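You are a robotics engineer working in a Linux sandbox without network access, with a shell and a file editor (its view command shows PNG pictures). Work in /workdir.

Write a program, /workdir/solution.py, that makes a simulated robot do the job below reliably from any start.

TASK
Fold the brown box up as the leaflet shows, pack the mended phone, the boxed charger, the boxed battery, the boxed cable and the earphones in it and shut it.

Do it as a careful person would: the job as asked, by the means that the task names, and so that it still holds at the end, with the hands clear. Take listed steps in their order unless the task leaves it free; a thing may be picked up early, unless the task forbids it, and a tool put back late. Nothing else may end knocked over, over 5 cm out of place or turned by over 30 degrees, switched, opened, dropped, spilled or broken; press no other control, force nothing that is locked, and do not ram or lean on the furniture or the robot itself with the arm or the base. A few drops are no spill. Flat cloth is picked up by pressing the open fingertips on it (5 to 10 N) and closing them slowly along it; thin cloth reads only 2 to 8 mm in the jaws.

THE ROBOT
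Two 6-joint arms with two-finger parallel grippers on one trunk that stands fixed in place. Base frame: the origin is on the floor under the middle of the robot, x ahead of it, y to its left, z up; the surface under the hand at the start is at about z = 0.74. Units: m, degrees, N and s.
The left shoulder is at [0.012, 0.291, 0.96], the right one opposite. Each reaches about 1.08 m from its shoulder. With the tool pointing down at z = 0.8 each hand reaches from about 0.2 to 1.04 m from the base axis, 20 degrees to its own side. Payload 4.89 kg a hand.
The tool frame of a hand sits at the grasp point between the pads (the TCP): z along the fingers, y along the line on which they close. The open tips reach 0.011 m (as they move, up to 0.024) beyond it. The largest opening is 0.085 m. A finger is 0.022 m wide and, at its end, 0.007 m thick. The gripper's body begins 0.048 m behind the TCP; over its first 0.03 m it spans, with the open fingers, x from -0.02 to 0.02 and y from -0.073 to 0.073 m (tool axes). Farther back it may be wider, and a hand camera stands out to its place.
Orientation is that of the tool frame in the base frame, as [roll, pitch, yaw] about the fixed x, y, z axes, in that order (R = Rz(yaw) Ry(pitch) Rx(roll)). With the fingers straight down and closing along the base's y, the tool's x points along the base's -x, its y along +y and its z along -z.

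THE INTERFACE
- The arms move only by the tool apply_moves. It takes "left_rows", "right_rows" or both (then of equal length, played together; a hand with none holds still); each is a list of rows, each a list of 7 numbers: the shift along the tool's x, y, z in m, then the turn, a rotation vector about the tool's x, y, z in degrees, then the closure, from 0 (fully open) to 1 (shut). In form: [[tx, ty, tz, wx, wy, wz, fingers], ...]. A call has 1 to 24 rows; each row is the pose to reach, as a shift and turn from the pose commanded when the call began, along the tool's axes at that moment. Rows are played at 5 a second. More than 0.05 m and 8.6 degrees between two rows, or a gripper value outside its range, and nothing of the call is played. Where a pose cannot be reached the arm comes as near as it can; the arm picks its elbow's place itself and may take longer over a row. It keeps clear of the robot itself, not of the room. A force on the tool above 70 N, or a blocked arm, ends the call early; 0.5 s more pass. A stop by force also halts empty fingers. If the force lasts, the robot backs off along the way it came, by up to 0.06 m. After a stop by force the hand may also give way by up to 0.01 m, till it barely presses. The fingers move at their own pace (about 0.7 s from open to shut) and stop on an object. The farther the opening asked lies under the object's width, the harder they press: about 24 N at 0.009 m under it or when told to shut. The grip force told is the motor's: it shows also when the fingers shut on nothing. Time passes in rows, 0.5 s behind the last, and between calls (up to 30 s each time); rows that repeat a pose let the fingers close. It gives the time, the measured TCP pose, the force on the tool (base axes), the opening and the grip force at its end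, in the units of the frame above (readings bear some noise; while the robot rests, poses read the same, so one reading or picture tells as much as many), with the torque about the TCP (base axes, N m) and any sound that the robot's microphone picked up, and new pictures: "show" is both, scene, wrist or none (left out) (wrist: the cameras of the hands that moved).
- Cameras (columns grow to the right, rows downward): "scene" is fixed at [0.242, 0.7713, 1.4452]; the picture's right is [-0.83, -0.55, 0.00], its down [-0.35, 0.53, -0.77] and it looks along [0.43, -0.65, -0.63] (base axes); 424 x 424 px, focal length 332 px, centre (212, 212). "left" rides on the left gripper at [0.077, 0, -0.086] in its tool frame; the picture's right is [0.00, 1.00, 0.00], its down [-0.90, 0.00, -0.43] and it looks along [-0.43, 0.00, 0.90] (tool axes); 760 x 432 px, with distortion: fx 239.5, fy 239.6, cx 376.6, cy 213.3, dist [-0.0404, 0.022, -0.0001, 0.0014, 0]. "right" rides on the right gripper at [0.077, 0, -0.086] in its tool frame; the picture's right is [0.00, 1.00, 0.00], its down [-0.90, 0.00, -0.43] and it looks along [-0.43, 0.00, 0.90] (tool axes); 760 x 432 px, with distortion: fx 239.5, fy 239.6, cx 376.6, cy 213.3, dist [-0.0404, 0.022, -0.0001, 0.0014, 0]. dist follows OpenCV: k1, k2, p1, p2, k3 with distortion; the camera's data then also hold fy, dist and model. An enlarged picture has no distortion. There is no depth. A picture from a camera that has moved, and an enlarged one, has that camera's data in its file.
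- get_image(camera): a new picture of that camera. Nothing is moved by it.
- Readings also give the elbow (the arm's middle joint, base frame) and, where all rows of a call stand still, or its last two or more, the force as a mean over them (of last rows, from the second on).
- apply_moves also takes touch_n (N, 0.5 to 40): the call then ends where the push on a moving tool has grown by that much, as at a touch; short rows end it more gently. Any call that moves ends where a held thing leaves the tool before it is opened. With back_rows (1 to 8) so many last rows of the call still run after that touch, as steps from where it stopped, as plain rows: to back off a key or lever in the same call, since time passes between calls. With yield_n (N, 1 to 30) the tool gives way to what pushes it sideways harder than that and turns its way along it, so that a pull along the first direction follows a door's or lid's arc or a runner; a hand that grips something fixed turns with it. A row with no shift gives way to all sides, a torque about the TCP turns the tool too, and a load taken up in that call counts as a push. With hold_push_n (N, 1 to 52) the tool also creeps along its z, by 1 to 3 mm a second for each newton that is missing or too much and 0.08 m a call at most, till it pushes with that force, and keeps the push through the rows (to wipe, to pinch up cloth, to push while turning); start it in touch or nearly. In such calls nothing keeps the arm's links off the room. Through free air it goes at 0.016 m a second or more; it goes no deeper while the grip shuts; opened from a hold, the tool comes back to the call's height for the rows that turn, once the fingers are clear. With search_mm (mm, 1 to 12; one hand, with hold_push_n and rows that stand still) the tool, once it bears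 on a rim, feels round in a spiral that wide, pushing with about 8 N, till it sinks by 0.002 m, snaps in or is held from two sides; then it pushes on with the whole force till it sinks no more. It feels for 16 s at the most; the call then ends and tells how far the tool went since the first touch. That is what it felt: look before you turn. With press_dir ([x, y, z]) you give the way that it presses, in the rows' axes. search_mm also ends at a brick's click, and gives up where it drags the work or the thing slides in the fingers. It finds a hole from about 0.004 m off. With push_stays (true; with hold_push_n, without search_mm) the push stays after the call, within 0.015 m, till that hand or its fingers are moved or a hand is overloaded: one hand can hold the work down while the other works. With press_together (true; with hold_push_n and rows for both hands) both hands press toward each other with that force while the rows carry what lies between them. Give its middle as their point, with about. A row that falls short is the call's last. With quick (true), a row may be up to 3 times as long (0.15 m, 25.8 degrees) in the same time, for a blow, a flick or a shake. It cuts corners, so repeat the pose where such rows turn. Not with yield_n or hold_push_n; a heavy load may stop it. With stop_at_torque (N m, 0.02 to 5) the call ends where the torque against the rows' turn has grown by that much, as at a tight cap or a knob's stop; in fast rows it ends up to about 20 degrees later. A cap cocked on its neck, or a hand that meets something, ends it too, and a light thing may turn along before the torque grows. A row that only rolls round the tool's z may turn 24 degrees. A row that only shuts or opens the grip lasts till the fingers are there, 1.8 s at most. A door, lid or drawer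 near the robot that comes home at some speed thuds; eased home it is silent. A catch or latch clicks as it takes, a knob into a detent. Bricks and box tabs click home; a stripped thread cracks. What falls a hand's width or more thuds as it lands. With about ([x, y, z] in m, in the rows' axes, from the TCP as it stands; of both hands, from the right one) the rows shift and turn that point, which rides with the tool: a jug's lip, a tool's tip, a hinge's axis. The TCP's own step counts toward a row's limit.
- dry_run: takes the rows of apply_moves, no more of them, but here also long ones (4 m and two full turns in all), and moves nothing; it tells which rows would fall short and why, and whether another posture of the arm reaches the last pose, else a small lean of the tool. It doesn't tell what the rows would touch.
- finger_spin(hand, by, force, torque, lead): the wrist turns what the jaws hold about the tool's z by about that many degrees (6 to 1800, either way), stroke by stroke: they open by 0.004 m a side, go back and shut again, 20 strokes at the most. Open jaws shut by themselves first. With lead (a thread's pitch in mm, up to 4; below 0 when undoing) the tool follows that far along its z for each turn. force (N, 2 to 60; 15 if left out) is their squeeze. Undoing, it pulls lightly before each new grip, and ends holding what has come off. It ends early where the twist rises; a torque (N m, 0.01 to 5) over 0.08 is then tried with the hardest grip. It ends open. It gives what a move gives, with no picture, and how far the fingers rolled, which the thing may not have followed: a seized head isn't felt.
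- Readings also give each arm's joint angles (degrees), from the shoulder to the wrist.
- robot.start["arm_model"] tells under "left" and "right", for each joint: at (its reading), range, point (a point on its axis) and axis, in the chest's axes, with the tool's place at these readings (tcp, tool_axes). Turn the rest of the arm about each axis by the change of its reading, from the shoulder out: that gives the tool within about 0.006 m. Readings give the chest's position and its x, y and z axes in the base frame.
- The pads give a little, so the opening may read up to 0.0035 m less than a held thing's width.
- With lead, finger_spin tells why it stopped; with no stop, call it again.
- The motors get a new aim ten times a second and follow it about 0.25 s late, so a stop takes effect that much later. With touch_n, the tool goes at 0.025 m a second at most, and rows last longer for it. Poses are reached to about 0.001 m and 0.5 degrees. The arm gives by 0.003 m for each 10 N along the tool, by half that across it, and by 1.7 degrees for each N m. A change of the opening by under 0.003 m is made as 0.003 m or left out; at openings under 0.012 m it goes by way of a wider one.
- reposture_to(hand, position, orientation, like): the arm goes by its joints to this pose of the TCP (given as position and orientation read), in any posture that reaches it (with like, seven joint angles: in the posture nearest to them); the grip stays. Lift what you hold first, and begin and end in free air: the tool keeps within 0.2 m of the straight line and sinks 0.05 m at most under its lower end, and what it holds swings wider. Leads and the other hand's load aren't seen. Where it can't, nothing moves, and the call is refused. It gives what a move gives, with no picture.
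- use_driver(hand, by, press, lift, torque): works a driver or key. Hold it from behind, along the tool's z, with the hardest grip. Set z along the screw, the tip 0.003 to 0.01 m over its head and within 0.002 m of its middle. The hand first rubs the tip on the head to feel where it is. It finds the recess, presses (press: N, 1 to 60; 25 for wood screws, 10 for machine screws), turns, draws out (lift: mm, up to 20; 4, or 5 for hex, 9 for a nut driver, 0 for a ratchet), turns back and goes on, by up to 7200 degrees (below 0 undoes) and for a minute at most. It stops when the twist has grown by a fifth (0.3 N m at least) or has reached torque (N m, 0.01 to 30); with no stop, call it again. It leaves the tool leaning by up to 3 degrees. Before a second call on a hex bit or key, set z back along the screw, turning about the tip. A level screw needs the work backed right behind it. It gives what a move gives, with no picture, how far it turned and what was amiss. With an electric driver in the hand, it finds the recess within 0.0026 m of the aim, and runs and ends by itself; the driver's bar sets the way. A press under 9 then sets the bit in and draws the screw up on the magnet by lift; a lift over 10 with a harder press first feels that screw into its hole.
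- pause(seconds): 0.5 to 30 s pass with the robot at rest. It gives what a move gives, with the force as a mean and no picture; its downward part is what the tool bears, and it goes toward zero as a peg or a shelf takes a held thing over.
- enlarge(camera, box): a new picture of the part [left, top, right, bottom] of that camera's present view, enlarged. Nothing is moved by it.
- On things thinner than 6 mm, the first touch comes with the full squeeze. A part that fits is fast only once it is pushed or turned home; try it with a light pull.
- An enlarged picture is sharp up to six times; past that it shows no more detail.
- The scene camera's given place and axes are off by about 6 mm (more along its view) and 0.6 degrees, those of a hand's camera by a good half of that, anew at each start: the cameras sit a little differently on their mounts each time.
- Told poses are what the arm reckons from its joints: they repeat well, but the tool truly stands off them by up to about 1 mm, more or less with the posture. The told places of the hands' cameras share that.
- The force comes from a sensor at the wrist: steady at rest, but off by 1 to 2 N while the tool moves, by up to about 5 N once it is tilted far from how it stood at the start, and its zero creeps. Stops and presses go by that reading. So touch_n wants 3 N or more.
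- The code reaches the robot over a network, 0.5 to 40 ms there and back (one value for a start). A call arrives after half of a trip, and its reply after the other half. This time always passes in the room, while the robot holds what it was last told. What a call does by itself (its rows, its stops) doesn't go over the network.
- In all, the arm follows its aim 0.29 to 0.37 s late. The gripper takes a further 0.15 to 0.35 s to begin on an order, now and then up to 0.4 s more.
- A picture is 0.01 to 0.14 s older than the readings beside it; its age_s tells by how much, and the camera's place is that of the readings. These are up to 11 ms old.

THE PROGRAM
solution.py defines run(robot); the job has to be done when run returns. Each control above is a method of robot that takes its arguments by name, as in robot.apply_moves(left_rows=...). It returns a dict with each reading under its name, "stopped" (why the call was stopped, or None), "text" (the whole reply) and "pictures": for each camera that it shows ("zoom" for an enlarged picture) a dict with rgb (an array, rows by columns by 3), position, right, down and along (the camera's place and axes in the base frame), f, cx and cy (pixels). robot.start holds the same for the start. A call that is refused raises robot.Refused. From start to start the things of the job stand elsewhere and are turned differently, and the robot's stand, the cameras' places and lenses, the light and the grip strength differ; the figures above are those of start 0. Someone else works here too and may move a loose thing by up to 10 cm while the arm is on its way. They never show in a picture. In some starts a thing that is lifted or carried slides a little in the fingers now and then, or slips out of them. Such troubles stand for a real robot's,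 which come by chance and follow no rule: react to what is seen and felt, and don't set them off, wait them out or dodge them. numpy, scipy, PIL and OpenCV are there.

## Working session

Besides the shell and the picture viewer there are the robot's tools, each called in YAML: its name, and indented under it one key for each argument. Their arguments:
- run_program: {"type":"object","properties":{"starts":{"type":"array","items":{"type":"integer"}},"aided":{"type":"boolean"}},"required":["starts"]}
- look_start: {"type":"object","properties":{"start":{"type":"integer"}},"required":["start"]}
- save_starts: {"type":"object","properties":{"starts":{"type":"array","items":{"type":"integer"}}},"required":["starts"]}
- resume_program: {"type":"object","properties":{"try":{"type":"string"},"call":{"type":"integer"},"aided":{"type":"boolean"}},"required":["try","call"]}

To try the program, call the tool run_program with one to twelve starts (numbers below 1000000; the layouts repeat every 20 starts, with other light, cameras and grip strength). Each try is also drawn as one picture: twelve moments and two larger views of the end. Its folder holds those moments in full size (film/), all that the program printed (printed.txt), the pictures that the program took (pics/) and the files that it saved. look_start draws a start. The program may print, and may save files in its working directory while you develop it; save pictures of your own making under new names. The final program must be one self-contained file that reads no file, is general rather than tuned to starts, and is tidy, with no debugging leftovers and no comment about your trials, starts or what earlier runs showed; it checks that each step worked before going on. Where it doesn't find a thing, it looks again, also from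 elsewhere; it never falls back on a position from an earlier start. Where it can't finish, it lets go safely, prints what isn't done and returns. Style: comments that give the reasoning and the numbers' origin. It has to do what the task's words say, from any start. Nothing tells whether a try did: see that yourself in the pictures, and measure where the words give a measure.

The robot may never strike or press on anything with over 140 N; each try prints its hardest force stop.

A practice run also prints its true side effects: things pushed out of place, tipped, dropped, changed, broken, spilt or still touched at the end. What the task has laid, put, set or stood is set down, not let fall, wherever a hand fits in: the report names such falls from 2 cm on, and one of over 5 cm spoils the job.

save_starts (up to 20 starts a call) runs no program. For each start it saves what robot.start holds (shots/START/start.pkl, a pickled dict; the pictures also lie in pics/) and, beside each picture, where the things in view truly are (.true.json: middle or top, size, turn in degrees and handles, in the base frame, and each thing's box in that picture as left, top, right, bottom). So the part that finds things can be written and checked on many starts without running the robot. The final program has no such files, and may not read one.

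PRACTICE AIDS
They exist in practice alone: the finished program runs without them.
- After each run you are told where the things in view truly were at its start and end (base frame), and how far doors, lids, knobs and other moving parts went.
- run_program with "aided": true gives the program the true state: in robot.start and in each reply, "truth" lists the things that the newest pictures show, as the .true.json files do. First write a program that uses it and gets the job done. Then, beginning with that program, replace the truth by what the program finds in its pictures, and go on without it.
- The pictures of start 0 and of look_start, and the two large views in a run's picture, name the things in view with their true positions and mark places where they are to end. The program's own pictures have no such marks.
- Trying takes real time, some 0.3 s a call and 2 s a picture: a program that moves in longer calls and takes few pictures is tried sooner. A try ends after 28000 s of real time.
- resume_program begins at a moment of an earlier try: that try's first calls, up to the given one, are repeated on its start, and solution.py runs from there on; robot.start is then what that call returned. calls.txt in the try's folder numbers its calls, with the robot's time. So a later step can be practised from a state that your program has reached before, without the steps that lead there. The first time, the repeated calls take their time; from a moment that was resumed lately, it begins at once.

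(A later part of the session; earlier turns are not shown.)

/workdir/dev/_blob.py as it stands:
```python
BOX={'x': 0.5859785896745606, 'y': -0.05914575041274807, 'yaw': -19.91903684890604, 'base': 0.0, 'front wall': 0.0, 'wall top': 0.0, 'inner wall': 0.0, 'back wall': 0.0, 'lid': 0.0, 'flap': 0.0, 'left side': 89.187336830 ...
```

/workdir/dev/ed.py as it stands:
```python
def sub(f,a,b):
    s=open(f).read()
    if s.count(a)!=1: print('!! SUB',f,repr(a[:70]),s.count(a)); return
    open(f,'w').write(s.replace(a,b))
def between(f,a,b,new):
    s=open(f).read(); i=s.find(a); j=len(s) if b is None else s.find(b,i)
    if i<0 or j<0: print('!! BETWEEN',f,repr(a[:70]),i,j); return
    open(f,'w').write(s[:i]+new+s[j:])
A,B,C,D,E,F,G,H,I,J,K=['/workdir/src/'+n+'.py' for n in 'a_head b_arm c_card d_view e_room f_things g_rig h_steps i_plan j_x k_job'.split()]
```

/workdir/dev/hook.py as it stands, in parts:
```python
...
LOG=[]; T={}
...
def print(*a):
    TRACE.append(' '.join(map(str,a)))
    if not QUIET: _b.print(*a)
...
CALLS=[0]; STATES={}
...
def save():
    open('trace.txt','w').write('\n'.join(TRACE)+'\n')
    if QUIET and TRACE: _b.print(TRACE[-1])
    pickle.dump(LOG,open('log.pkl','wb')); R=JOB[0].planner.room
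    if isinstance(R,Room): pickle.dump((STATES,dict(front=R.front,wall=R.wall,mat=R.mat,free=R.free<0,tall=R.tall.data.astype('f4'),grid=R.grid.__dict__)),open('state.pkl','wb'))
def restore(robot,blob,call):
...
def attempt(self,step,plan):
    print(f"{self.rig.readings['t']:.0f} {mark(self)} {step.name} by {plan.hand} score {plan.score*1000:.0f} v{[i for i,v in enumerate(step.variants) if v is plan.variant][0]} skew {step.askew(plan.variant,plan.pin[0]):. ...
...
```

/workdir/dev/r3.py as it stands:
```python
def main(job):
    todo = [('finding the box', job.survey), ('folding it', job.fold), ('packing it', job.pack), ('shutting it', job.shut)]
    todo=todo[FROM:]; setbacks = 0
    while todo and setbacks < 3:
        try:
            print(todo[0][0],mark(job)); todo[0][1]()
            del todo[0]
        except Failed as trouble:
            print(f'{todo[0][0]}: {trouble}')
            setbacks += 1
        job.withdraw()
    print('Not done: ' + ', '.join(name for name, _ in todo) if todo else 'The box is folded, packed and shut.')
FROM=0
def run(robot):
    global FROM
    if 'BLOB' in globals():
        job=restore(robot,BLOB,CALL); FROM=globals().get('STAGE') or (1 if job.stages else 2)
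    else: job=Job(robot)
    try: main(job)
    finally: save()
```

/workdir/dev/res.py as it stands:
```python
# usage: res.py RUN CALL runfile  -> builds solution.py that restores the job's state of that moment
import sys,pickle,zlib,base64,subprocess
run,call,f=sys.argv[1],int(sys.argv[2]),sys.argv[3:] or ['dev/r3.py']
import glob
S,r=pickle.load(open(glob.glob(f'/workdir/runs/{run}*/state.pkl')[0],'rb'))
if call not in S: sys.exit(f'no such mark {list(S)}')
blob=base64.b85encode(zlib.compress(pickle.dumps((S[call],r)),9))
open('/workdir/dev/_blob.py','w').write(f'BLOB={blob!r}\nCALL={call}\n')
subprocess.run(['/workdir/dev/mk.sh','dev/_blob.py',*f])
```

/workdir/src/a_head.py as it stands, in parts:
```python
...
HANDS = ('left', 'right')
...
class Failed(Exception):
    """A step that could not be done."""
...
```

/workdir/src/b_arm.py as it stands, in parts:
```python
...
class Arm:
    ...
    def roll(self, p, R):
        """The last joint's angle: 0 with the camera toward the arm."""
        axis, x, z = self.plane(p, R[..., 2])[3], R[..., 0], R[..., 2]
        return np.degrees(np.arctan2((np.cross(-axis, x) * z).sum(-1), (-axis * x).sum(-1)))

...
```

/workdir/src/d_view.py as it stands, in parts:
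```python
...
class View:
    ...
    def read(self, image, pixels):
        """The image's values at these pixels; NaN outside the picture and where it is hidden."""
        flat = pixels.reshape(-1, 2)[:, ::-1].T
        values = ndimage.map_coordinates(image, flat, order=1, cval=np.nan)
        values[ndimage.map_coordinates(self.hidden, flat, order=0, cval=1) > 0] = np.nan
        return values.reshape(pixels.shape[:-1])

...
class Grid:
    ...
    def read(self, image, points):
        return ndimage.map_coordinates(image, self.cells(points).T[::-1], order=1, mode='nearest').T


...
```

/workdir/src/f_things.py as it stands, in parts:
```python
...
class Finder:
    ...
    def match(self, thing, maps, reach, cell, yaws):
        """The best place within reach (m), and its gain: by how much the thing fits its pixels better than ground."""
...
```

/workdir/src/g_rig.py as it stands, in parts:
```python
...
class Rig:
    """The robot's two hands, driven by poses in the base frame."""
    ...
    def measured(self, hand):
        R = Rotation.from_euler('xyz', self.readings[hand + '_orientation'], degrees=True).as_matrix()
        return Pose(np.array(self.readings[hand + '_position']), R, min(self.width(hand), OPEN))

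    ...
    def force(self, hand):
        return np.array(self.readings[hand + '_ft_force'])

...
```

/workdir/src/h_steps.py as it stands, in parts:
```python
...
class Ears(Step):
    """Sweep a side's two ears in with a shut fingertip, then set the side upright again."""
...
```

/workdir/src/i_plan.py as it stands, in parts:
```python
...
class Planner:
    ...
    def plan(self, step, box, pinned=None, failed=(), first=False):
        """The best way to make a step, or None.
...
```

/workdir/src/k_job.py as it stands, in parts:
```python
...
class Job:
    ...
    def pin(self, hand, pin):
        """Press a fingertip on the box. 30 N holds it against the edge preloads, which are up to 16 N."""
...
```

```bash
cd /workdir; cat > dev/tt.sh <<'E'
#!/bin/sh
# compact traces
for d in /workdir/runs/$1*; do echo "== $d"; python3 - "$d/trace.txt" <<'P'
import sys,re
out=''
for l in open(sys.argv[1]):
    l=l.rstrip()
    if re.match(r'   (spot|w |heard)',l) and not (len(sys.argv)>2): 
        if 'heard' in l and 'click' not in l: out+=' HEARD'+l[8:60]
        continue
    l=l.replace('np.int64','').replace('stopped in ','').replace('the held thing left the tool; the','LEFT').replace(' score ',' s').replace(' skew 0.00','').replace('the force on the tool passed its limit','FORCE')
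    if l.startswith('   '): out+=' '+l.strip()[:110]
    elif '  after' in l: out+=' ->'+l.split('after')[1][2:]
    else: out+='\n'+l[:170]
print(out)
P
done
E
chmod +x dev/tt.sh; dev/tt.sh 074
```

```text
== /workdir/runs/074_start1

finding the box #0
63 survey front [0.71 0.71] 0.540 wall -0.837 tall 1636 err=[1.5, -1.6],-0.2
folding it #32
63 #32 right side by left s30 v0 skew 0.11 pin (-35, 70) 25 lifted 1.6
right side: the edge of the right side slipped off the pad -> err=[2.9, -0.4],0.4 rs=11/11 rfe=1/0 rbe=-1/0
113 #51 right side by left s29 v1 skew 0.11 pin (-35, 70) 25 shift -0.9
right side: the right side caught on something -> err=[2.4, -0.1],0.3 rs=73/73 rfe=-8/-7 rbe=-7/-7
160 #69 right side by left s21 v2 pin (-35, 70) 38
right side: the right side caught on something -> err=[2.6, -0.4],0.1 rs=79/78 rfe=-11/-10 rbe=-9/-10
204 #86 right side by left s20 v3 pin (-35, 70) 38
right side: the right side caught on something -> err=[2.8, -0.5],0.4 rs=82/81 rfe=-12/-12 rbe=-13/-12
275 relocated [-1. 18.] -10 cpu 4 err=[2.7, -0.5],0.2 rfe=-31/-12 rbe=-31/-12
275 #112 left side by left s11 v5 skew 0.26 pin (-35, -70) 38 lifted 2.5 shift -2.1 held 0.6
left side: the left side slipped off the finger -> err=[3.2, 0.2],0.4 ls=-0/0 lfe=1/0 lbe=-0/0 rfe=-31/-12 rbe=-31/-12
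351 #140 left side by left s4 v1 skew 0.11 pin (-35, -70) 50 lifted 14.0 shift -4.5
left side: the left side caught on something -> err=[2.8, 0.3],0.6 ls=74/74 lfe=-9/-7 lbe=-7/-7 rfe=-31/-12 rbe=-31/-12
418 #164 left side by left s-1 v0 skew 0.12 pin (-35, -40) 50
left side: the left side caught on something
folding it: there is no free way for the right hand
folding it #181
495 relocated [-19.  16.] 1 cpu 4 err=[2.4, -0.5],0.4 rfe=-31/-12 rbe=-31/-12
495 #189 left side by left s-2 v0 skew 0.12 pin (-35, -40) 50
left side: the left side caught on something
folding it: there is no free way for the right hand
the left hand was stopped: the arm fell short of its pose
folding it #206
573 relocated [-21.  15.] 1 cpu 5 err=[2.6, -0.6],0.3 ls=74/80 rfe=-31/-12 rbe=-31/-12
605 relocated [-3. 17.] -9 cpu 6 err=[2.4, 0.1],0.4 rfe=-31/-12 rbe=-31/-12
605 #226 left side by left s8 v0 skew 0.12 pin (-35, -40) 50
left side: the left side caught on something -> err=[2.2, 0.1],0.2 ls=83/82 lfe=-11/-11 lbe=-12/-11 rfe=-31/-12 rbe=-31/-12
663 #247 right ears by left s30 v0 pin (-35, 70) 25
right ears: the left hand was stopped: the arm fell short of its pose -> err=[2.5, 0.2],0.1 lfe=-31/-11 lbe=-31/-11 rs=82/81 rfe=-13/-12 rbe=-12/-12
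678 #253 right ears by left s25 v2 pin (0, 70) 25
right ears: there is no free way for the right hand -> err=[2.6, -0.1],0.1 lfe=-31/-11 lbe=-31/-11 rs=82/81 rfe=-13/-12 rbe=-12/-12
687 #258 right ears by left s23 v3 pin (0, 40) 25
right ears: there is no free way for the right hand -> err=[2.2, -0.0],0.1 lfe=-31/-11 lbe=-31/-11 rs=82/81 rfe=-13/-12 rbe=-12/-12
696 #263 left ears by left s21 v0 pin (-35, -40) 50 -> err=[2.6, -0.1],0.3 ls=83/83 lfe=86/86 lbe=90/84
777 #289 right ears by left s15 v0 pin (0, 40) 25 -> err=[2.6, 1.2],0.4 rs=81/81 rfe=86/85 rbe=87/82
folding it: there is no free way for the left hand
there is no free way for the left hand
Not done: folding it, packing it, shutting it
== /workdir/runs/074_start10

finding the box #0
59 survey front [1. 0.] 0.384 wall -0.640 tall 2957 err=[1.9, 0.7],0.7
folding it #31
59 #31 right side by left s30 v0 skew 0.11 pin (-35, 70) 25
right side: the edge of the right side was not where it was seen -> err=[-1.0, 1.0],-0.0 rs=-0/-0 rfe=0/0 rbe=-0/0
104 #50 right side by right s30 v0 skew 0.11 pin (35, 70) 25 lifted 10.6 shift -0.3 held 10.6 -> err=[1.7, 0.4],0.0 rs=89/87 rfe=-36/-34 rbe=-35/0
158 #71 left side by right s26 v0 skew 0.21 pin (58, -70) 25 lifted 11.2 shift -5.0
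left side: the left side caught on something -> err=[1.9, 0.2],0.2 ls=77/77 lfe=-6/-6 lbe=-6/-6
219 #96 left side by right s22 v2 skew 0.26 pin (35, -70) 25
left side: the left side caught on something -> err=[2.0, 0.3],0.3 ls=82/82 lfe=-9/-8 lbe=-9/-8
265 #113 left ears by left s25 v0 pin (-35, -40) 38 -> err=[-1.1, 1.6],0.1 ls=83/82 lfe=85/85 lbe=89/87
386 relocated [-41. -40.] 0 cpu 4 err=[-1.2, 1.1],0.2
386 #152 right ears by right s23 v2 pin (0, 70) 25 -> err=[2.3, 0.6],0.3 rs=88/87 rfe=87/86 rbe=107/86
452 #176 front wall by left s18 v0 skew 0.14 pin (35, 40) 38
front wall: there is no free way for the left hand
folding it: there is no free way for the right hand
there is no free way for the left hand
there is no free way for the right hand
folding it #178
457 #178 front wall by left s18 v0 skew 0.14 pin (35, 40) 38
front wall: there is no free way for the left hand
folding it: there is no free way for the right hand
there is no free way for the left hand
there is no free way for the right hand
folding it #178
457 #178 front wall by left s18 v0 skew 0.14 pin (35, 40) 38
front wall: there is no free way for the left hand
folding it: there is no free way for the right hand
there is no free way for the left hand
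there is no free way for the right hand
Not done: folding it, packing it, shutting it
== /workdir/runs/074_start13

finding the box #0
58 survey front [1. 0.] 0.432 wall -0.583 tall 1557 err=[0.5, 1.4],-0.0
folding it #31
58 #31 left side by left s30 v0 skew 0.11 pin (-35, -70) 25 lifted 11.5 shift -4.9
left side: the left side caught on something -> err=[-1.5, 1.7],-0.2 ls=74/73 lfe=-6/-5 lbe=-6/-5
114 #53 right side by right s29 v1 skew 0.11 pin (35, 70) 25 lifted 11.4 shift -0.2
right side: the right side caught on something -> err=[0.4, 1.6],0.0 rs=77/78 rfe=-6/-6 rbe=-7/-6
172 #76 left side by left s29 v1 skew 0.11 pin (-35, -70) 25
left side: the left side caught on something -> err=[-1.6, 1.6],-0.2 ls=80/78 lfe=-9/-8 lbe=-8/-8
226 #94 right side by right s27 v3 skew 0.11 pin (0, 70) 25
right side: the right side caught on something -> err=[0.4, 1.6],0.2 rs=81/82 rfe=-10/-10 rbe=-11/-10
267 #110 left side by left s22 v2 skew 0.26 pin (35, -70) 25
left side: the left side caught on something
folding it: there is no free way for the right hand
the left hand was stopped: the arm fell short of its pose
folding it #124
305 #124 left side by left s22 v2 skew 0.26 pin (35, -70) 25
left side: the left side caught on something
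folding it: there is no free way for the right hand
folding it #138
342 #138 left side by left s22 v2 skew 0.26 pin (35, -70) 25
left side: the left side caught on something
folding it: there is no free way for the right hand
the left hand was stopped: the arm fell short of its pose
Not done: folding it, packing it, shutting it
== /workdir/runs/074_start18

finding the box #0
60 survey front [1. 0.] 0.484 wall -0.588 tall 2040 err=[-0.8, -1.3],0.5
folding it #31
60 #31 left side by left s30 v0 skew 0.11 pin (-35, -70) 25 lifted 11.5 shift -2.8
left side: the left side caught on something -> err=[1.8, 0.1],-0.2 ls=75/73 lfe=-7/-7 lbe=-7/-7
118 #53 right side by right s29 v1 skew 0.11 pin (-35, 70) 25 lifted 11.3 shift -2.8
right side: the right side caught on something -> err=[-0.2, -0.3],0.3 rs=79/78 rfe=-7/-7 rbe=-7/-7
170 #75 left side by left s28 v2 skew 0.11 pin (0, -70) 25
left side: the left side caught on something -> err=[2.1, 0.2],-0.1 ls=80/78 lfe=-11/-10 lbe=-11/-10
215 #91 right side by right s27 v3 skew 0.11 pin (0, 70) 25
right side: the right side caught on something -> err=[-0.3, -0.5],0.1 rs=83/82 rfe=-9/-9 rbe=-9/-9
259 #108 left side by left s20 v4 skew 0.26 pin (-35, -70) 25
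left side: the left side caught on something -> err=[2.3, -0.0],-0.2 ls=82/81 lfe=-11/-11 lbe=-12/-11 rfe=-31/-9 rbe=-31/-9
299 #125 left ears by left s30 v0 pin (0, -70) 25
left ears: the left hand was stopped: the arm fell short of its pose -> err=[2.0, 0.3],-0.2 ls=82/81 lfe=-11/-11 lbe=-12/-11 rfe=-31/-9 rbe=-31/-9
313 #130 right ears by right s30 v0 pin (-35, 70) 25 -> err=[0.3, -1.4],-0.1 rs=84/83 rfe=84/84 rbe=83/-9
383 #154 left ears by left s29 v1 pin (-35, -70) 25 -> err=[1.9, -0.3],-0.0 ls=82/81 lfe=84/85 lbe=86/82
491 relocated [ 59. -39.] -10 cpu 2 err=[2.0, 0.7],0.1
491 #192 front wall by right s23 v0 skew 0.28 pin (35, 70) 25 lifted 15.0 shift -4.6 held 5.6 -> err=[-0.1, -1.7],0.5 fw=48/52 wt=44/24 iw=7/23
549 #214 inner wall by left s30 v0 pin (58, -40) 25 stop 594.3 row 3 (left hand): LEFT comman stop 595.9 row 5 (left hand): LEFT comman stop 597.6 row 5 (left hand): LEFT comman stop 599.2 row 4 (left hand): LEFT comman -> err=[-8.7, 6.2],0.2 fw=61/47 wt=73/33 iw=90/70 ls=90/81 rs=90/83
634 #254 inner wall by right s28 v2 pin (35, 40) 25
inner wall: there is no free way for the right hand -> err=[-0.2, -0.5],0.4 fw=43/47 wt=54/33 iw=49/70 ls=90/81 rs=90/83
650 #261 inner wall by right s27 v3 pin (35, 40) 25 stop 693.6 row 4 (right hand): LEFT comma -> err=[-0.3, -4.8],1.0 fw=44/48 wt=49/33 iw=87/72 ls=90/81 rs=90/83
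729 #298 inner wall by left s26 v4 pin (35, -40) 25
inner wall: the box has been moved -> err=[2.5, 0.8],0.1 fw=45/48 wt=43/33 iw=63/72 ls=90/81 rs=90/83
768 #315 inner wall by left s26 v1 pin (58, 40) 38 stop 811.8 row 4 (left hand): LEFT comman -> err=[1.9, 1.6],-0.1 fw=47/48 wt=48/33 iw=80/72 ls=90/81 rs=90/83
folding it: the inner wall would not fold
folding it #358
860 #358 inner wall by left s19 v2 pin (35, 40) 50 stop 893.8 row 4 (left hand): LEFT comman -> err=[-0.1, 4.9],-0.5 fw=47/49 wt=60/33 iw=86/73 ls=90/81 rs=90/83
923 #391 inner wall by left s22 v3 pin (35, 40) 50
inner wall: the tabs stuck short of their slots
folding it: there is no free way for the right hand
folding it #411
966 #411 inner wall by right s18 v1 pin (35, 40) 38
inner wall: the tabs stuck short of their slots -> err=[-0.6, -0.7],0.2 fw=47/52 wt=50/20 iw=45/73 ls=90/80 rs=90/81
1019 #438 inner wall by left s18 v5 pin (58, 40) 38 stop 1051.7 row 3 (left hand): FORCE a
inner wall: the left hand was stopped: row 3 (left hand): FORCE at 74 N (the readings are from after the stop); the commanded pose is now the measured one
folding it: there is no free way for the right hand
the left hand was stopped: the arm fell short of its pose
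Not done: folding it, packing it, shutting it
== /workdir/runs/074_start4

finding the box #0
60 survey front [1. 0.] 0.336 wall -0.680 tall 1650 err=[-0.5, 0.3],0.4
folding it #31
60 #31 left side by left s30 v0 skew 0.11 pin (-35, -70) 25 lifted 11.9 shift -3.4
left side: the left side caught on something -> err=[-0.6, 1.1],-0.4 ls=74/74 lfe=-7/-7 lbe=-8/-7
120 #53 right side by right s29 v1 skew 0.11 pin (-35, 70) 25 lifted 11.8 shift -1.4
right side: the right side caught on something -> err=[-0.2, 0.8],0.3 rs=77/78 rfe=-7/-7 rbe=-7/-7
175 #75 left side by left s28 v2 skew 0.11 pin (0, -70) 25
left side: the left side caught on something -> err=[-0.6, 1.3],-0.4 ls=80/78 lfe=-10/-10 lbe=-10/-10
219 #92 right side by right s27 v3 skew 0.11 pin (0, 70) 25
right side: the right side caught on something -> err=[-0.2, 1.4],0.2 rs=82/82 rfe=-10/-9 rbe=-9/-9
261 #108 left side by left s26 v4 skew 0.05 pin (58, -70) 25
left side: the left side caught on something -> err=[-0.8, 1.5],-0.5 ls=83/81 lfe=-11/-10 lbe=-11/-10 rfe=-31/-9 rbe=-31/-9
302 #124 left ears by left s29 v1 pin (-35, -70) 25 -> err=[-0.7, 1.1],-0.3 ls=83/81 lfe=83/84 lbe=84/83 rfe=-31/-9 rbe=-31/-9
375 #149 right ears by right s29 v1 pin (-35, 70) 25 -> err=[-0.3, 0.7],0.4 rs=83/83 rfe=83/83 rbe=83/82
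455 #175 front wall by right s23 v0 skew 0.28 pin (35, 70) 25 lifted 14.5 shift -6.1 held 6.3 -> err=[-0.4, 0.6],0.4 fw=48/52 wt=42/23 iw=6/24
524 #200 inner wall by left s30 v0 pin (58, -40) 25 stop 569.8 row 5 (left hand): LEFT comman stop 573.7 row 5 (left hand): LEFT comman -> err=[-1.1, 2.6],-0.7 fw=42/46 wt=45/31 iw=76/70 ls=90/81 lfe=90/84 rs=90/83 rfe=90/83
616 #243 inner wall by left s29 v1 pin (58, -40) 25
inner wall: the tabs stuck short of their slots -> err=[-1.0, 0.8],-0.4 fw=50/52 wt=39/31 iw=62/70 ls=90/81 lfe=90/84 rs=90/83 rfe=90/83
687 #276 inner wall by right s27 v3 pin (35, 40) 25 stop 720.6 row 4 (right hand): FORCE
inner wall: the right hand was stopped: row 4 (right hand): FORCE at 73 N (the readings are from after the stop); the commanded pose is now the measured one stop 723.0 row 7 (right hand): LEFT comma -> err=[0.0, 3.1],0.2 fw=39/43 wt=42/33 iw=64/70 ls=90/81 lfe=90/84 rs=90/83 rfe=90/83
734 #296 inner wall by left s26 v4 pin (35, -40) 25 stop 774.7 row 4 (left hand): LEFT comman -> err=[-0.6, 2.4],-0.9 fw=43/49 wt=49/33 iw=77/70 ls=90/81 lfe=90/84 rs=90/83 rfe=90/83
813 #334 inner wall by left s25 v5 pin (58, -40) 25
inner wall: the tabs stuck short of their slots -> err=[-0.9, 0.9],-0.3 fw=50/52 wt=43/33 iw=61/70 ls=90/81 lfe=90/84 rs=90/83 rfe=90/83
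folding it: the inner wall would not fold
folding it #367
884 #367 inner wall by left s25 v2 pin (58, 40) 38 stop 920.8 row 3 (left hand): LEFT comman -> err=[-1.1, 0.2],-0.2 fw=45/50 wt=55/33 iw=48/71 ls=90/81 lfe=90/84 rs=90/83 rfe=90/83
950 #401 inner wall by left s24 v3 pin (58, 40) 38 stop 968.3 row 2 (left hand): LEFT comman
inner wall: the left hand was stopped: row 2 (left hand): LEFT commanded pose is now the measured one
folding it: there is no free way for the right hand
folding it #411
981 #411 inner wall by left s20 v3 pin (58, -40) 38 stop 1019.1 row 4 (left hand): LEFT comman -> err=[-1.6, 2.4],-0.5 fw=44/50 wt=56/33 iw=46/71 ls=90/81 lfe=90/84 rs=90/83 rfe=90/83
1054 #449 inner wall by right s18 v1 pin (35, 40) 38 stop 1107.7 row 4 (right hand): LEFT comma -> err=[-0.9, -3.4],1.0 fw=47/50 wt=44/33 iw=81/72 ls=90/81 lfe=90/84 rs=90/83 rfe=90/83
1141 #490 inner wall by right s20 v2 pin (35, 40) 25
inner wall: the tabs stuck short of their slots -> err=[-1.0, 0.3],0.2 fw=49/52 wt=43/22 iw=52/72 ls=90/81 lfe=90/84 rs=90/82 rfe=90/83
1204 #520 inner wall by right s13 v3 pin (58, 40) 25 stop 1241.5 row 4 (right hand): FORCE
inner wall: the right hand was stopped: row 4 (right hand): FORCE at 74 N (the readings are from after the stop); the commanded pose is now the measured one
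folding it: there is no free way for the left hand
there is no free way for the left hand
Not done: folding it, packing it, shutting it
== /workdir/runs/074_start6

finding the box #0
60 survey front [1. 0.] 0.284 wall -0.686 tall 1317 err=[-0.7, 0.3],-0.1
folding it #31
60 #31 left side by left s30 v0 skew 0.11 pin (-35, -70) 25 lifted 12.3 shift -4.1
left side: the left side caught on something -> err=[-1.2, 1.5],-0.3 ls=74/74 lfe=-7/-7 lbe=-8/-7
114 #53 right side by right s29 v1 skew 0.11 pin (35, 70) 25 lifted 10.9 shift -1.7
right side: the right side caught on something -> err=[-0.1, 0.7],-0.0 rs=79/78 rfe=-7/-7 rbe=-8/-7
174 #76 left side by left s28 v2 skew 0.11 pin (0, -70) 25
left side: the left side caught on something -> err=[-1.4, 1.0],-0.1 ls=78/78 lfe=-10/-10 lbe=-11/-10
218 #93 right side by right s27 v3 skew 0.11 pin (0, 70) 25
right side: the right side caught on something -> err=[-0.1, 0.4],0.2 rs=83/82 rfe=-10/-10 rbe=-11/-10
259 #109 left side by right s21 v1 skew 0.11 pin (-35, -70) 38 held 8.7 -> err=[-0.1, 0.3],-0.1 ls=91/89 lfe=-32/-32 lbe=-34/-32 rfe=-31/-10 rbe=-31/-10
304 #125 left ears by left s30 v0 pin (0, -70) 25 -> err=[-1.7, 1.6],-0.2 ls=90/90 lfe=82/84 lbe=86/85 rfe=-31/-10 rbe=-31/-10
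387 #152 right ears by right s30 v0 pin (0, 40) 25 -> err=[-0.2, 1.0],-0.1 rs=83/83 rfe=84/82 rbe=105/84
463 #178 front wall by left s22 v1 skew 0.28 pin (35, -70) 25 lifted 14.1 shift -6.4 held 4.1 -> err=[-1.4, 3.1],-0.2 fw=49/50 wt=42/41 iw=1/1 rbe=94/84
536 #204 inner wall by left s30 v0 pin (35, -40) 25 stop 587.7 row 4 (left hand): LEFT comman -> err=[-1.9, 1.2],-0.1 fw=89/89 wt=88/83 iw=90/96 rbe=94/83
607 #235 right wing by right s29 v1 skew 0.04 pin (192, 70) 25 lifted 13.7 shift 1.0 held 5.9 -> err=[-1.2, 0.2],0.3 rbe=94/83 rw=57/59
670 #258 left wing by right s23 v0 skew 0.04 pin (192, -70) 38 lifted 11.6 shift -2.8 held 5.9 -> err=[-1.2, -0.9],0.5 lw=57/59 rbe=94/83
732 #281 flap by right s11 v4 skew 0.22 pin (160, 70) 38 lifted 12.1 shift -1.0 held 3.9 -> err=[-1.9, 1.5],-0.4 f=100/100 rbe=94/83
808 #305 back wall by right s16 v0 pin (-35, 40) 25 -> err=[-1.6, 0.5],0.4 bw=37/44 l=15/0 rbe=94/83
896 relocated [-1.  1.] 20 cpu 1 err=[-2.3, 1.5],0.2 bw=37/44 l=15/6 rbe=94/86
packing it #341
901 #343 mended phone right (1, -1, 0, 4) 20 t0 (46, 38, 270) s29
mended phone: the fingers did not close on it as they should
917 #353 mended phone right (1, -1, 0, 4) 20 t0 (46, 38, 270) s29
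945 #369 boxed charger right (0, -1, 0, 4) 20 t0 (-18, 0, 270) s27
978 #386 boxed battery right (1, -1, 0, (6)) 20 t0 (-18, 65, 270) s30
1007 #402 boxed cable right (1, -1, 24, 4) 20 t5 (-18, -65, 270) s18
1037 #418 earphones right (1, -1, 12, 4) 20 t0 (42, -44, 90) s13
shutting it #437 -> err=[-1.8, 1.7],-0.1 bw=43/44 l=8/6 lw=59/59 rbe=94/86 rw=61/59 -> err=[-1.3, 1.6],0.2 bw=90/90 l=66/66 f=92/100 lw=97/88 rw=16/99 -> err=[-1.8, 1.8],0.2 bw=91/90 l=86/91 f=92/100 lw=90/88 rw=91/99 -> err=[-1.7, 1.8],0.2 bw=90/90 l=89/91 f=92/100 lw=90/88 rw=89/99
The box is folded, packed and shut.
== /workdir/runs/074_start7

finding the box #0
60 survey front [0.71 0.71] 0.536 wall -0.739 tall 1711 err=[0.1, -1.1],0.2
folding it #32
60 #32 left side by left s30 v0 skew 0.11 pin (-35, -70) 25 lifted 11.0 shift -0.6
left side: the left side caught on something -> err=[1.5, -1.7],0.0 ls=75/74 lfe=-8/-7 lbe=-7/-7
118 #54 left side by left s28 v2 skew 0.11 pin (0, -70) 25
left side: the left hand was stopped: the arm fell short of its pose -> err=[1.5, -1.9],0.0 ls=75/74 lfe=-8/-7 lbe=-7/-7
136 #60 right side by right s20 v3 pin (-35, 70) 25 lifted 11.3 shift -3.8
right side: the right side caught on something -> err=[0.6, -1.6],-0.3 rs=79/79 rfe=-8/-8 rbe=-6/-8
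198 #82 left side by left s20 v4 skew 0.26 pin (-35, -70) 25
left side: there is no free way for the right hand
folding it: the right hand was stopped: the arm fell short of its pose
folding it #84
209 #84 left side by left s20 v4 skew 0.26 pin (-35, -70) 25
left side: there is no free way for the right hand -> err=[2.2, -2.0],0.0 ls=74/74 lfe=-8/-7 lbe=-8/-7
218 #88 left side by left s12 v0 skew 0.11 pin (-35, -70) 38
left side: there is no free way for the right hand -> err=[1.7, -2.0],0.0 ls=74/74 lfe=-8/-7 lbe=-8/-7
235 #94 right side by left s11 v5 skew 0.26 pin (-35, 70) 38
right side: there is no free way for the right hand -> err=[1.6, -1.4],0.2 rs=78/79 rfe=-7/-8 rbe=-7/-8
247 #99 left side by left s8 v4 skew 0.26 pin (-35, -70) 25
left side: there is no free way for the right hand -> err=[1.8, -1.7],0.1 ls=75/74 lfe=-7/-7 lbe=-7/-7
262 #105 left side by left s8 v2 skew 0.11 pin (0, -70) 25
left side: the left side caught on something -> err=[1.6, -1.4],-0.1 ls=80/78 lfe=-10/-10 lbe=-11/-10
309 #122 right side by left s8 v1 skew 0.11 pin (-35, 70) 50
right side: there is no free way for the right hand -> err=[1.6, -0.8],0.0 lfe=-31/-10 lbe=-31/-10 rs=77/78 rfe=-8/-8 rbe=-7/-8
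321 #127 right side by right s1 v2 pin (-35, 70) 25 held 10.5 -> err=[0.3, -1.4],-0.1 lfe=-31/-10 lbe=-31/-10 rs=90/90 rfe=-34/-35 rbe=-33/-35
366 #143 left ears by left s30 v0 pin (-35, -40) 25 stop 372.2 row 10 (right hand): FORCE TEXT left hand out of reach, approached as far as the arm can: row 10 (row 10: the arm would meet the other ar
left ears: the left hand was stopped: row 10 (right hand): FORCE at 91 N (the readings are from after the stop) (hand on the other arm); the commanded pose is now the mea
folding it: the right hand was stopped: the arm fell short of its pose
folding it #147
379 #147 left ears by left s30 v0 pin (-35, -40) 25 TEXT right hand out of reach, approached as far as the arm can: row 19 (row 19: the arm would meet the other a
left ears: the right hand was stopped: the arm fell short of its pose -> err=[1.7, -2.1],0.0 ls=79/78 lfe=-11/-10 lbe=-11/-10
400 #155 left ears by left s28 v2 pin (35, -70) 25
left ears: there is no free way for the right hand -> err=[1.9, -2.0],-0.0 ls=79/78 lfe=-10/-10 lbe=-12/-10
417 #161 left ears by left s22 v1 pin (0, -40) 25 -> err=[1.4, -1.8],-0.1 ls=80/79 lfe=84/83 lbe=83/82
554 relocated [ 20. -43.] 40 cpu 23 err=[-0.3, -2.2],0.2
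554 #198 right ears by left s9 v0 pin (0, 40) 38 -> err=[0.1, -1.9],0.2 rs=90/90 rfe=91/90 rbe=88/86
674 relocated [22. 20.] -49 cpu 2 err=[2.0, -0.7],0.3
699 relocated [ 1. -1.] -10 cpu 3 err=[2.5, -0.6],-0.2
699 #246 front wall by left s17 v1 skew 0.14 pin (35, -40) 38 lifted 13.8 shift -2.7 held 4.0 -> err=[3.0, -0.4],-0.1 fw=51/51 wt=41/41 iw=5/4
768 #271 inner wall by left s30 v0 pin (35, -40) 38 -> err=[2.7, -1.7],0.3 fw=89/89 wt=86/91 iw=111/88
880 relocated [-102.   23.] -50 cpu 36 err=[2.2, 1.2],0.1 iw=98/88
880 #305 left wing by left s30 v0 skew 0.04 pin (192, -70) 25
left wing: the left hand finds no place to look from -> err=[2.2, -0.8],0.3 iw=98/88 lw=4/0
909 #316 left wing by left s29 v1 skew 0.04 pin (232, -70) 25 lifted 10.4 shift 0.4 held 6.0 -> err=[1.9, 0.6],-0.1 iw=98/88 lw=57/59
970 #338 right wing by right s15 v0 skew 0.04 pin (192, 70) 25 lifted 12.7 shift -4.8 held 4.8 -> err=[0.9, 0.1],-0.2 iw=98/88 rw=59/60
1038 #361 flap by left s9 v2 skew 0.22 pin (160, -70) 38
flap: there is no free way for the right hand -> err=[2.2, -0.4],0.2 iw=98/88 f=-0/0
1055 #368 flap by left s1 v0 skew 0.18 pin (160, -40) 38
flap: the left hand finds no place to look from -> err=[2.2, -0.5],0.2 iw=98/88 f=-1/0
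1084 #379 flap by left s0 v3 skew 0.22 pin (160, -70) 38
flap: there is no free way for the right hand -> err=[2.2, -0.4],0.2 iw=98/88 f=-1/0
1094 #384 flap by left s-1 v1 skew 0.18 pin (160, -40) 38
flap: there is no free way for the right hand -> err=[2.6, -0.4],0.1 iw=98/88 f=-2/0
1104 #389 flap by left s-10 v0 skew 0.18 pin (160, -40) 38 lifted 11.3 shift -5.8 held 3.2 -> err=[1.6, -0.4],0.3 iw=98/88 f=104/103 rw=59/48
folding it: there is no free way for the right hand
there is no free way for the right hand
Not done: folding it, packing it, shutting it
== /workdir/runs/074_start8

finding the box #0
58 survey front [1. 0.] 0.336 wall -0.685 tall 1556 err=[-1.1, -0.8],-0.2
folding it #31
58 #31 left side by left s30 v0 skew 0.11 pin (35, -70) 25 lifted 11.0 shift -3.9
left side: the left side caught on something -> err=[-0.1, 1.5],0.0 ls=73/72 lfe=-3/-2 lbe=-2/-2
116 #53 right side by right s29 v1 skew 0.11 pin (35, 70) 25 lifted 12.0 shift -3.2
right side: the right side caught on something -> err=[-0.8, -0.1],0.3 rs=78/78 rfe=-7/-7 rbe=-7/-7
172 #76 left side by left s28 v2 skew 0.11 pin (0, -70) 25
left side: the left side caught on something -> err=[-0.0, 1.8],0.1 ls=78/77 lfe=-6/-6 lbe=-7/-6
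213 #92 right side by right s27 v3 skew 0.11 pin (0, 70) 25
right side: the right side caught on something -> err=[-0.3, -0.5],0.2 rs=83/82 rfe=-9/-9 rbe=-9/-9
253 #108 left side by right s22 v0 skew 0.11 pin (-35, -70) 38
left side: the right hand was stopped: the arm fell short of its pose -> err=[-0.1, -0.6],0.1 ls=78/77 lfe=-8/-6 lbe=-7/-6 rfe=-31/-9 rbe=-31/-9
266 #113 left side by right s20 v1 skew 0.11 pin (-35, -70) 38
left side: the left side caught on something
folding it: there is no free way for the left hand
there is no free way for the left hand
folding it #128
311 #128 left side by right s20 v1 skew 0.11 pin (-35, -70) 38
left side: the box has been moved
folding it: there is no free way for the left hand
there is no free way for the left hand
folding it #139
336 #139 left side by right s20 v1 skew 0.11 pin (-35, -70) 38
left side: the left side caught on something
folding it: there is no free way for the left hand
there is no free way for the left hand
Not done: folding it, packing it, shutting it
```

```bash
cd /workdir; cat >> dev/hook.py <<'E'
_play=Rig.play; CALLLOG=[]
def play(self,paths,step=0.04,rest=0,**o):
    before=dict(self.at); r=_play(self,paths,step,rest,**o)
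    CALLLOG.append((CALLS[0],self.readings['t'],{h:tuple(p[-1]) for h,p in paths.items()},o,r,{h:tuple(self.measured(h)) for h in HANDS},self.readings['text']))
    for h in paths:
        m=self.measured(h); j=self.readings[h+'_joint angles']
        if r and 'fell short' in r: print(f"   SHORT#{CALLS[0]} {h[0]} n{len(paths[h])} F{np.linalg.norm(self.force(h)):.0f} j{j}")
        if abs(abs(j[6])-abs(self.arms[h].roll(m.p,m.R)))>4: print(f"   POSTURE#{CALLS[0]} {h[0]} roll {self.arms[h].roll(m.p,m.R):.0f} j{j}")
    return r
Rig.play=play
E
python3 - <<'E'
exec(open('/workdir/dev/ed.py').read())
sub('/workdir/dev/hook.py',"    pickle.dump(LOG,open('log.pkl','wb'));","    pickle.dump(CALLLOG,open('calls.pkl','wb')); pickle.dump(LOG,open('log.pkl','wb'));")
E
cat > dev/s4.py <<'E'
def run(robot):
    job=restore(robot,BLOB,CALL); am=robot.apply_moves; rig=job.rig
    class W:
        start=robot.start; Refused=robot.Refused; get_image=robot.get_image; pause=robot.pause
        def apply_moves(self,**k):
            r=am(**k)
            for h in HANDS:
                if h+'_rows' in k:
                    row=k[h+'_rows'][-1]; a=rig.at[h]; goal=a.p+a.R@row[:3]
                    print(r['t'],h,len(k[h+'_rows']),[x for x in k if 'rows' not in x],'off',((np.array(r[h+'_position'])-goal)*1000).round(1),r[h+'_joint angles'],r[h+'_ft_force'])
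            return r
    rig.robot=W()
    step=Ears(1); plan=job.planner.plan(step,job.box,job.pinned); print(plan.hand,plan.pin[0],job.pinned and job.pinned[0],rig.adrift)
    def stop(*a): raise Failed('fine')
    step.do=stop
    try: job.attempt(step,plan)
    except Failed as e: print(e)
    save()
E
python3 dev/res.py 074_start18 125 dev/s4.py; sed -n 119,130p runs/074_start18/calls.txt | tr '\n' ';'
```

```text
119 289.8 s apply_moves;120 291.8 s apply_moves;121 295.0 s apply_moves;122 296.7 s apply_moves;123 296.7 s get_image;124 298.8 s apply_moves;125 298.8 s get_image;126 304.0 s apply_moves;127 308.1 s apply_moves;128 308.1 s get_image;129 313.4 s apply_moves;130 313.4 s get_image;
```

resume_program:
  try: "074_start18"
  call: 125
  aided: true

```text
start 18: the program crashed; ended at 317 s after 6 calls; force stops 0; side effects: parcel is still touched; picture: runs/075_start18/film.png
truly, at the start (base frame, m): brown box middle [0.635, -0.011, 0.741], turned -79.0 degrees; mended phone middle [0.791, -0.365, 0.754], turned 104.0 degrees; brown box inside top [0.636, -0.011, 0.743], turned -79.0 degrees; boxed charger middle [0.707, -0.406, 0.758], turned 97.0 degrees; boxed battery middle [0.687, -0.303, 0.754], turned 106.0 degrees; boxed cable middle [0.618, -0.423, 0.755], turned 103.0 degrees; earphones middle [0.599, -0.32, 0.755], turned 95.0 degrees; brown box left front ear middle [0.504, 0.1, 0.741], turned to -0.0 degrees (shut 90.0, open 0.0); brown box left side middle [0.609, 0.121, 0.741], turned to 0.0 degrees (shut 90.0, open 0.0); brown box front wall middle [0.532, -0.031, 0.741], turned to -0.0 degrees (shut 90.0, open 0.0); brown box wall top middle [0.507, -0.036, 0.741], turned to -0.0 degrees (shut 90.0,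 open 0.0); brown box inner wall middle [0.482, -0.04, 0.741], turned to -0.0 degrees (shut 90.0, open 0.0); small black mat middle [0.692, -0.353, 0.743], turned 101.0 degrees; brown box left back ear middle [0.711, 0.14, 0.741], turned to 0.0 degrees (shut 90.0, open 0.0); brown box back wall middle [0.737, 0.009, 0.741], turned to -0.0 degrees (shut 90.0, open 0.0); brown box right front ear middle [0.555, -0.163, 0.741], turned to -0.0 degrees (shut 90.0, open 0.0)
truly, at the end (base frame, m): brown box middle [0.631, 0.032, 0.741], turned -84.0 degrees; brown box inside top [0.633, 0.032, 0.743], turned -84.0 degrees; boxed charger middle [0.707, -0.406, 0.758], turned 97.0 degrees; boxed cable middle [0.618, -0.423, 0.755], turned 103.0 degrees; brown box right side middle [0.643, -0.082, 0.764], turned to 82.1 degrees (shut 90.0, open 0.0); brown box right back ear middle [0.746, -0.075, 0.763], turned to -8.9 degrees (shut 90.0, open 0.0); brown box back wall middle [0.735, 0.043, 0.741], turned to 0.0 degrees (shut 90.0, open 0.0); brown box right front ear middle [0.538, -0.097, 0.763], turned to -8.9 degrees (shut 90.0, open 0.0); brown box front wall middle [0.527, 0.021, 0.742], turned to 0.0 degrees (shut 90.0, open 0.0); brown box left back ear middle [0.721, 0.162, 0.763], turned to -10.6 degrees (shut 90.0, open 0.0); brown box left side middle [0.619, 0.147, 0.764], turned to 80.8 degrees (shut 90.0, open 0.0); brown box wall top middle [0.502, 0.018, 0.742], turned to 0.0 degrees (shut 90.0, open 0.0); brown box inner wall middle [0.477, 0.016, 0.742], turned to 0.0 degrees (shut 90.0, open 0.0); brown box right lid wing middle [0.849, -0.07, 0.742], turned to 0.0 degrees (shut 90.0, open 0.0); brown box lid middle [0.833, 0.054, 0.742], turned to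 -0.0 degrees (shut 90.0, open 0.0); brown box left lid wing middle [0.823, 0.177, 0.742], turned to 0.0 degrees (shut 90.0, open 0.0)
truly, parts that move: brown box left front ear turns from 90 (shut) to 0 (open) degrees: -0 at the start, -23.8 to -0 on the way, -10.6 at the end; brown box left side turns from 90 (shut) to 0 (open) degrees: 0 at the start, 0 to 143.9 on the way, 80.8 at the end; brown box front wall turns from 90 (shut) to 0 (open) degrees: -0 at the start, -0 to -0 on the way, 0 at the end; brown box wall top turns from 90 (shut) to 0 (open) degrees: -0 at the start, -0 to -0 on the way, 0 at the end; brown box inner wall turns from 90 (shut) to 0 (open) degrees: -0 at the start, -0 to -0 on the way, 0 at the end; brown box left back ear turns from 90 (shut) to 0 (open) degrees: 0 at the start, -23.8 to 0 on the way, -10.6 at the end; brown box back wall turns from 90 (shut) to 0 (open) degrees: -0 at the start, -0 to -0 on the way, 0 at the end; brown box right front ear turns from 90 (shut) to 0 (open) degrees: -0 at the start, -21.4 to -0 on the way, -8.9 at the end
Traceback (most recent call last):
  File "solution.py", line 2311, in run
    try: job.attempt(step,plan)
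         ~~~~~~~~~~~^^^^^^^^^^^
  File "solution.py", line 2252, in attempt
    print(f"{self.rig.readings['t']:.0f} {mark(self)} {step.name} by {plan.hand} score {plan.score*1000:.0f} v{[i for i,v in enumerate(step.variants) if v is plan.variant][0]} skew {step.askew(plan.variant,plan.pin[0]):.2f} pin {plan.pin[0]} {np.degrees(np.arccos(-plan.pin[1][2,2])):.0f}"); _attempt(self,step,plan)
                                                                                                                                                                                                                                                                                                    ~~~~~~~~^^^^^^^^^^^^^^^^
  File "solution.py", line 1881, in attempt
    self.inspect(hand, step)
    ~~~~~~~~~~~~^^^^^^^^^^^^
  File "solution.py", line 2249, in inspect
    _inspect(self,hand,step,before)
    ~~~~~~~~^^^^^^^^^^^^^^^^^^^^^^^
  File "solution.py", line 1848, in inspect
    views.append(self.look(hand, box.world(np.add(step.eye, [*aside, up])), box.world(step.focus),
                 ~~~~~~~~~^^^^^^^^^^^^^^^^^^^^^^^^^^^^^^^^^^^^^^^^^^^^^^^^^^^^^^^^^^^^^^^^^^^^^^^^
  File "solution.py", line 1748, in look
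    return rig.view(hand)
           ~~~~~~~~^^^^^^
  File "solution.py", line 2206, in view
    if picture is None: picture=self.note(self.robot.get_image(camera=camera))['pictures'][camera]
                                          ~~~~~~~~~~~~~~~~~~~~^^^^^^^^^^^^^^^
TypeError: Robot.__getattr__.<locals>.call() takes 0 positional arguments but 1 was given
```

```bash
cd /workdir; cat runs/075*/trace.txt
```

```text
cat: 'runs/075*/trace.txt': No such file or directory
```

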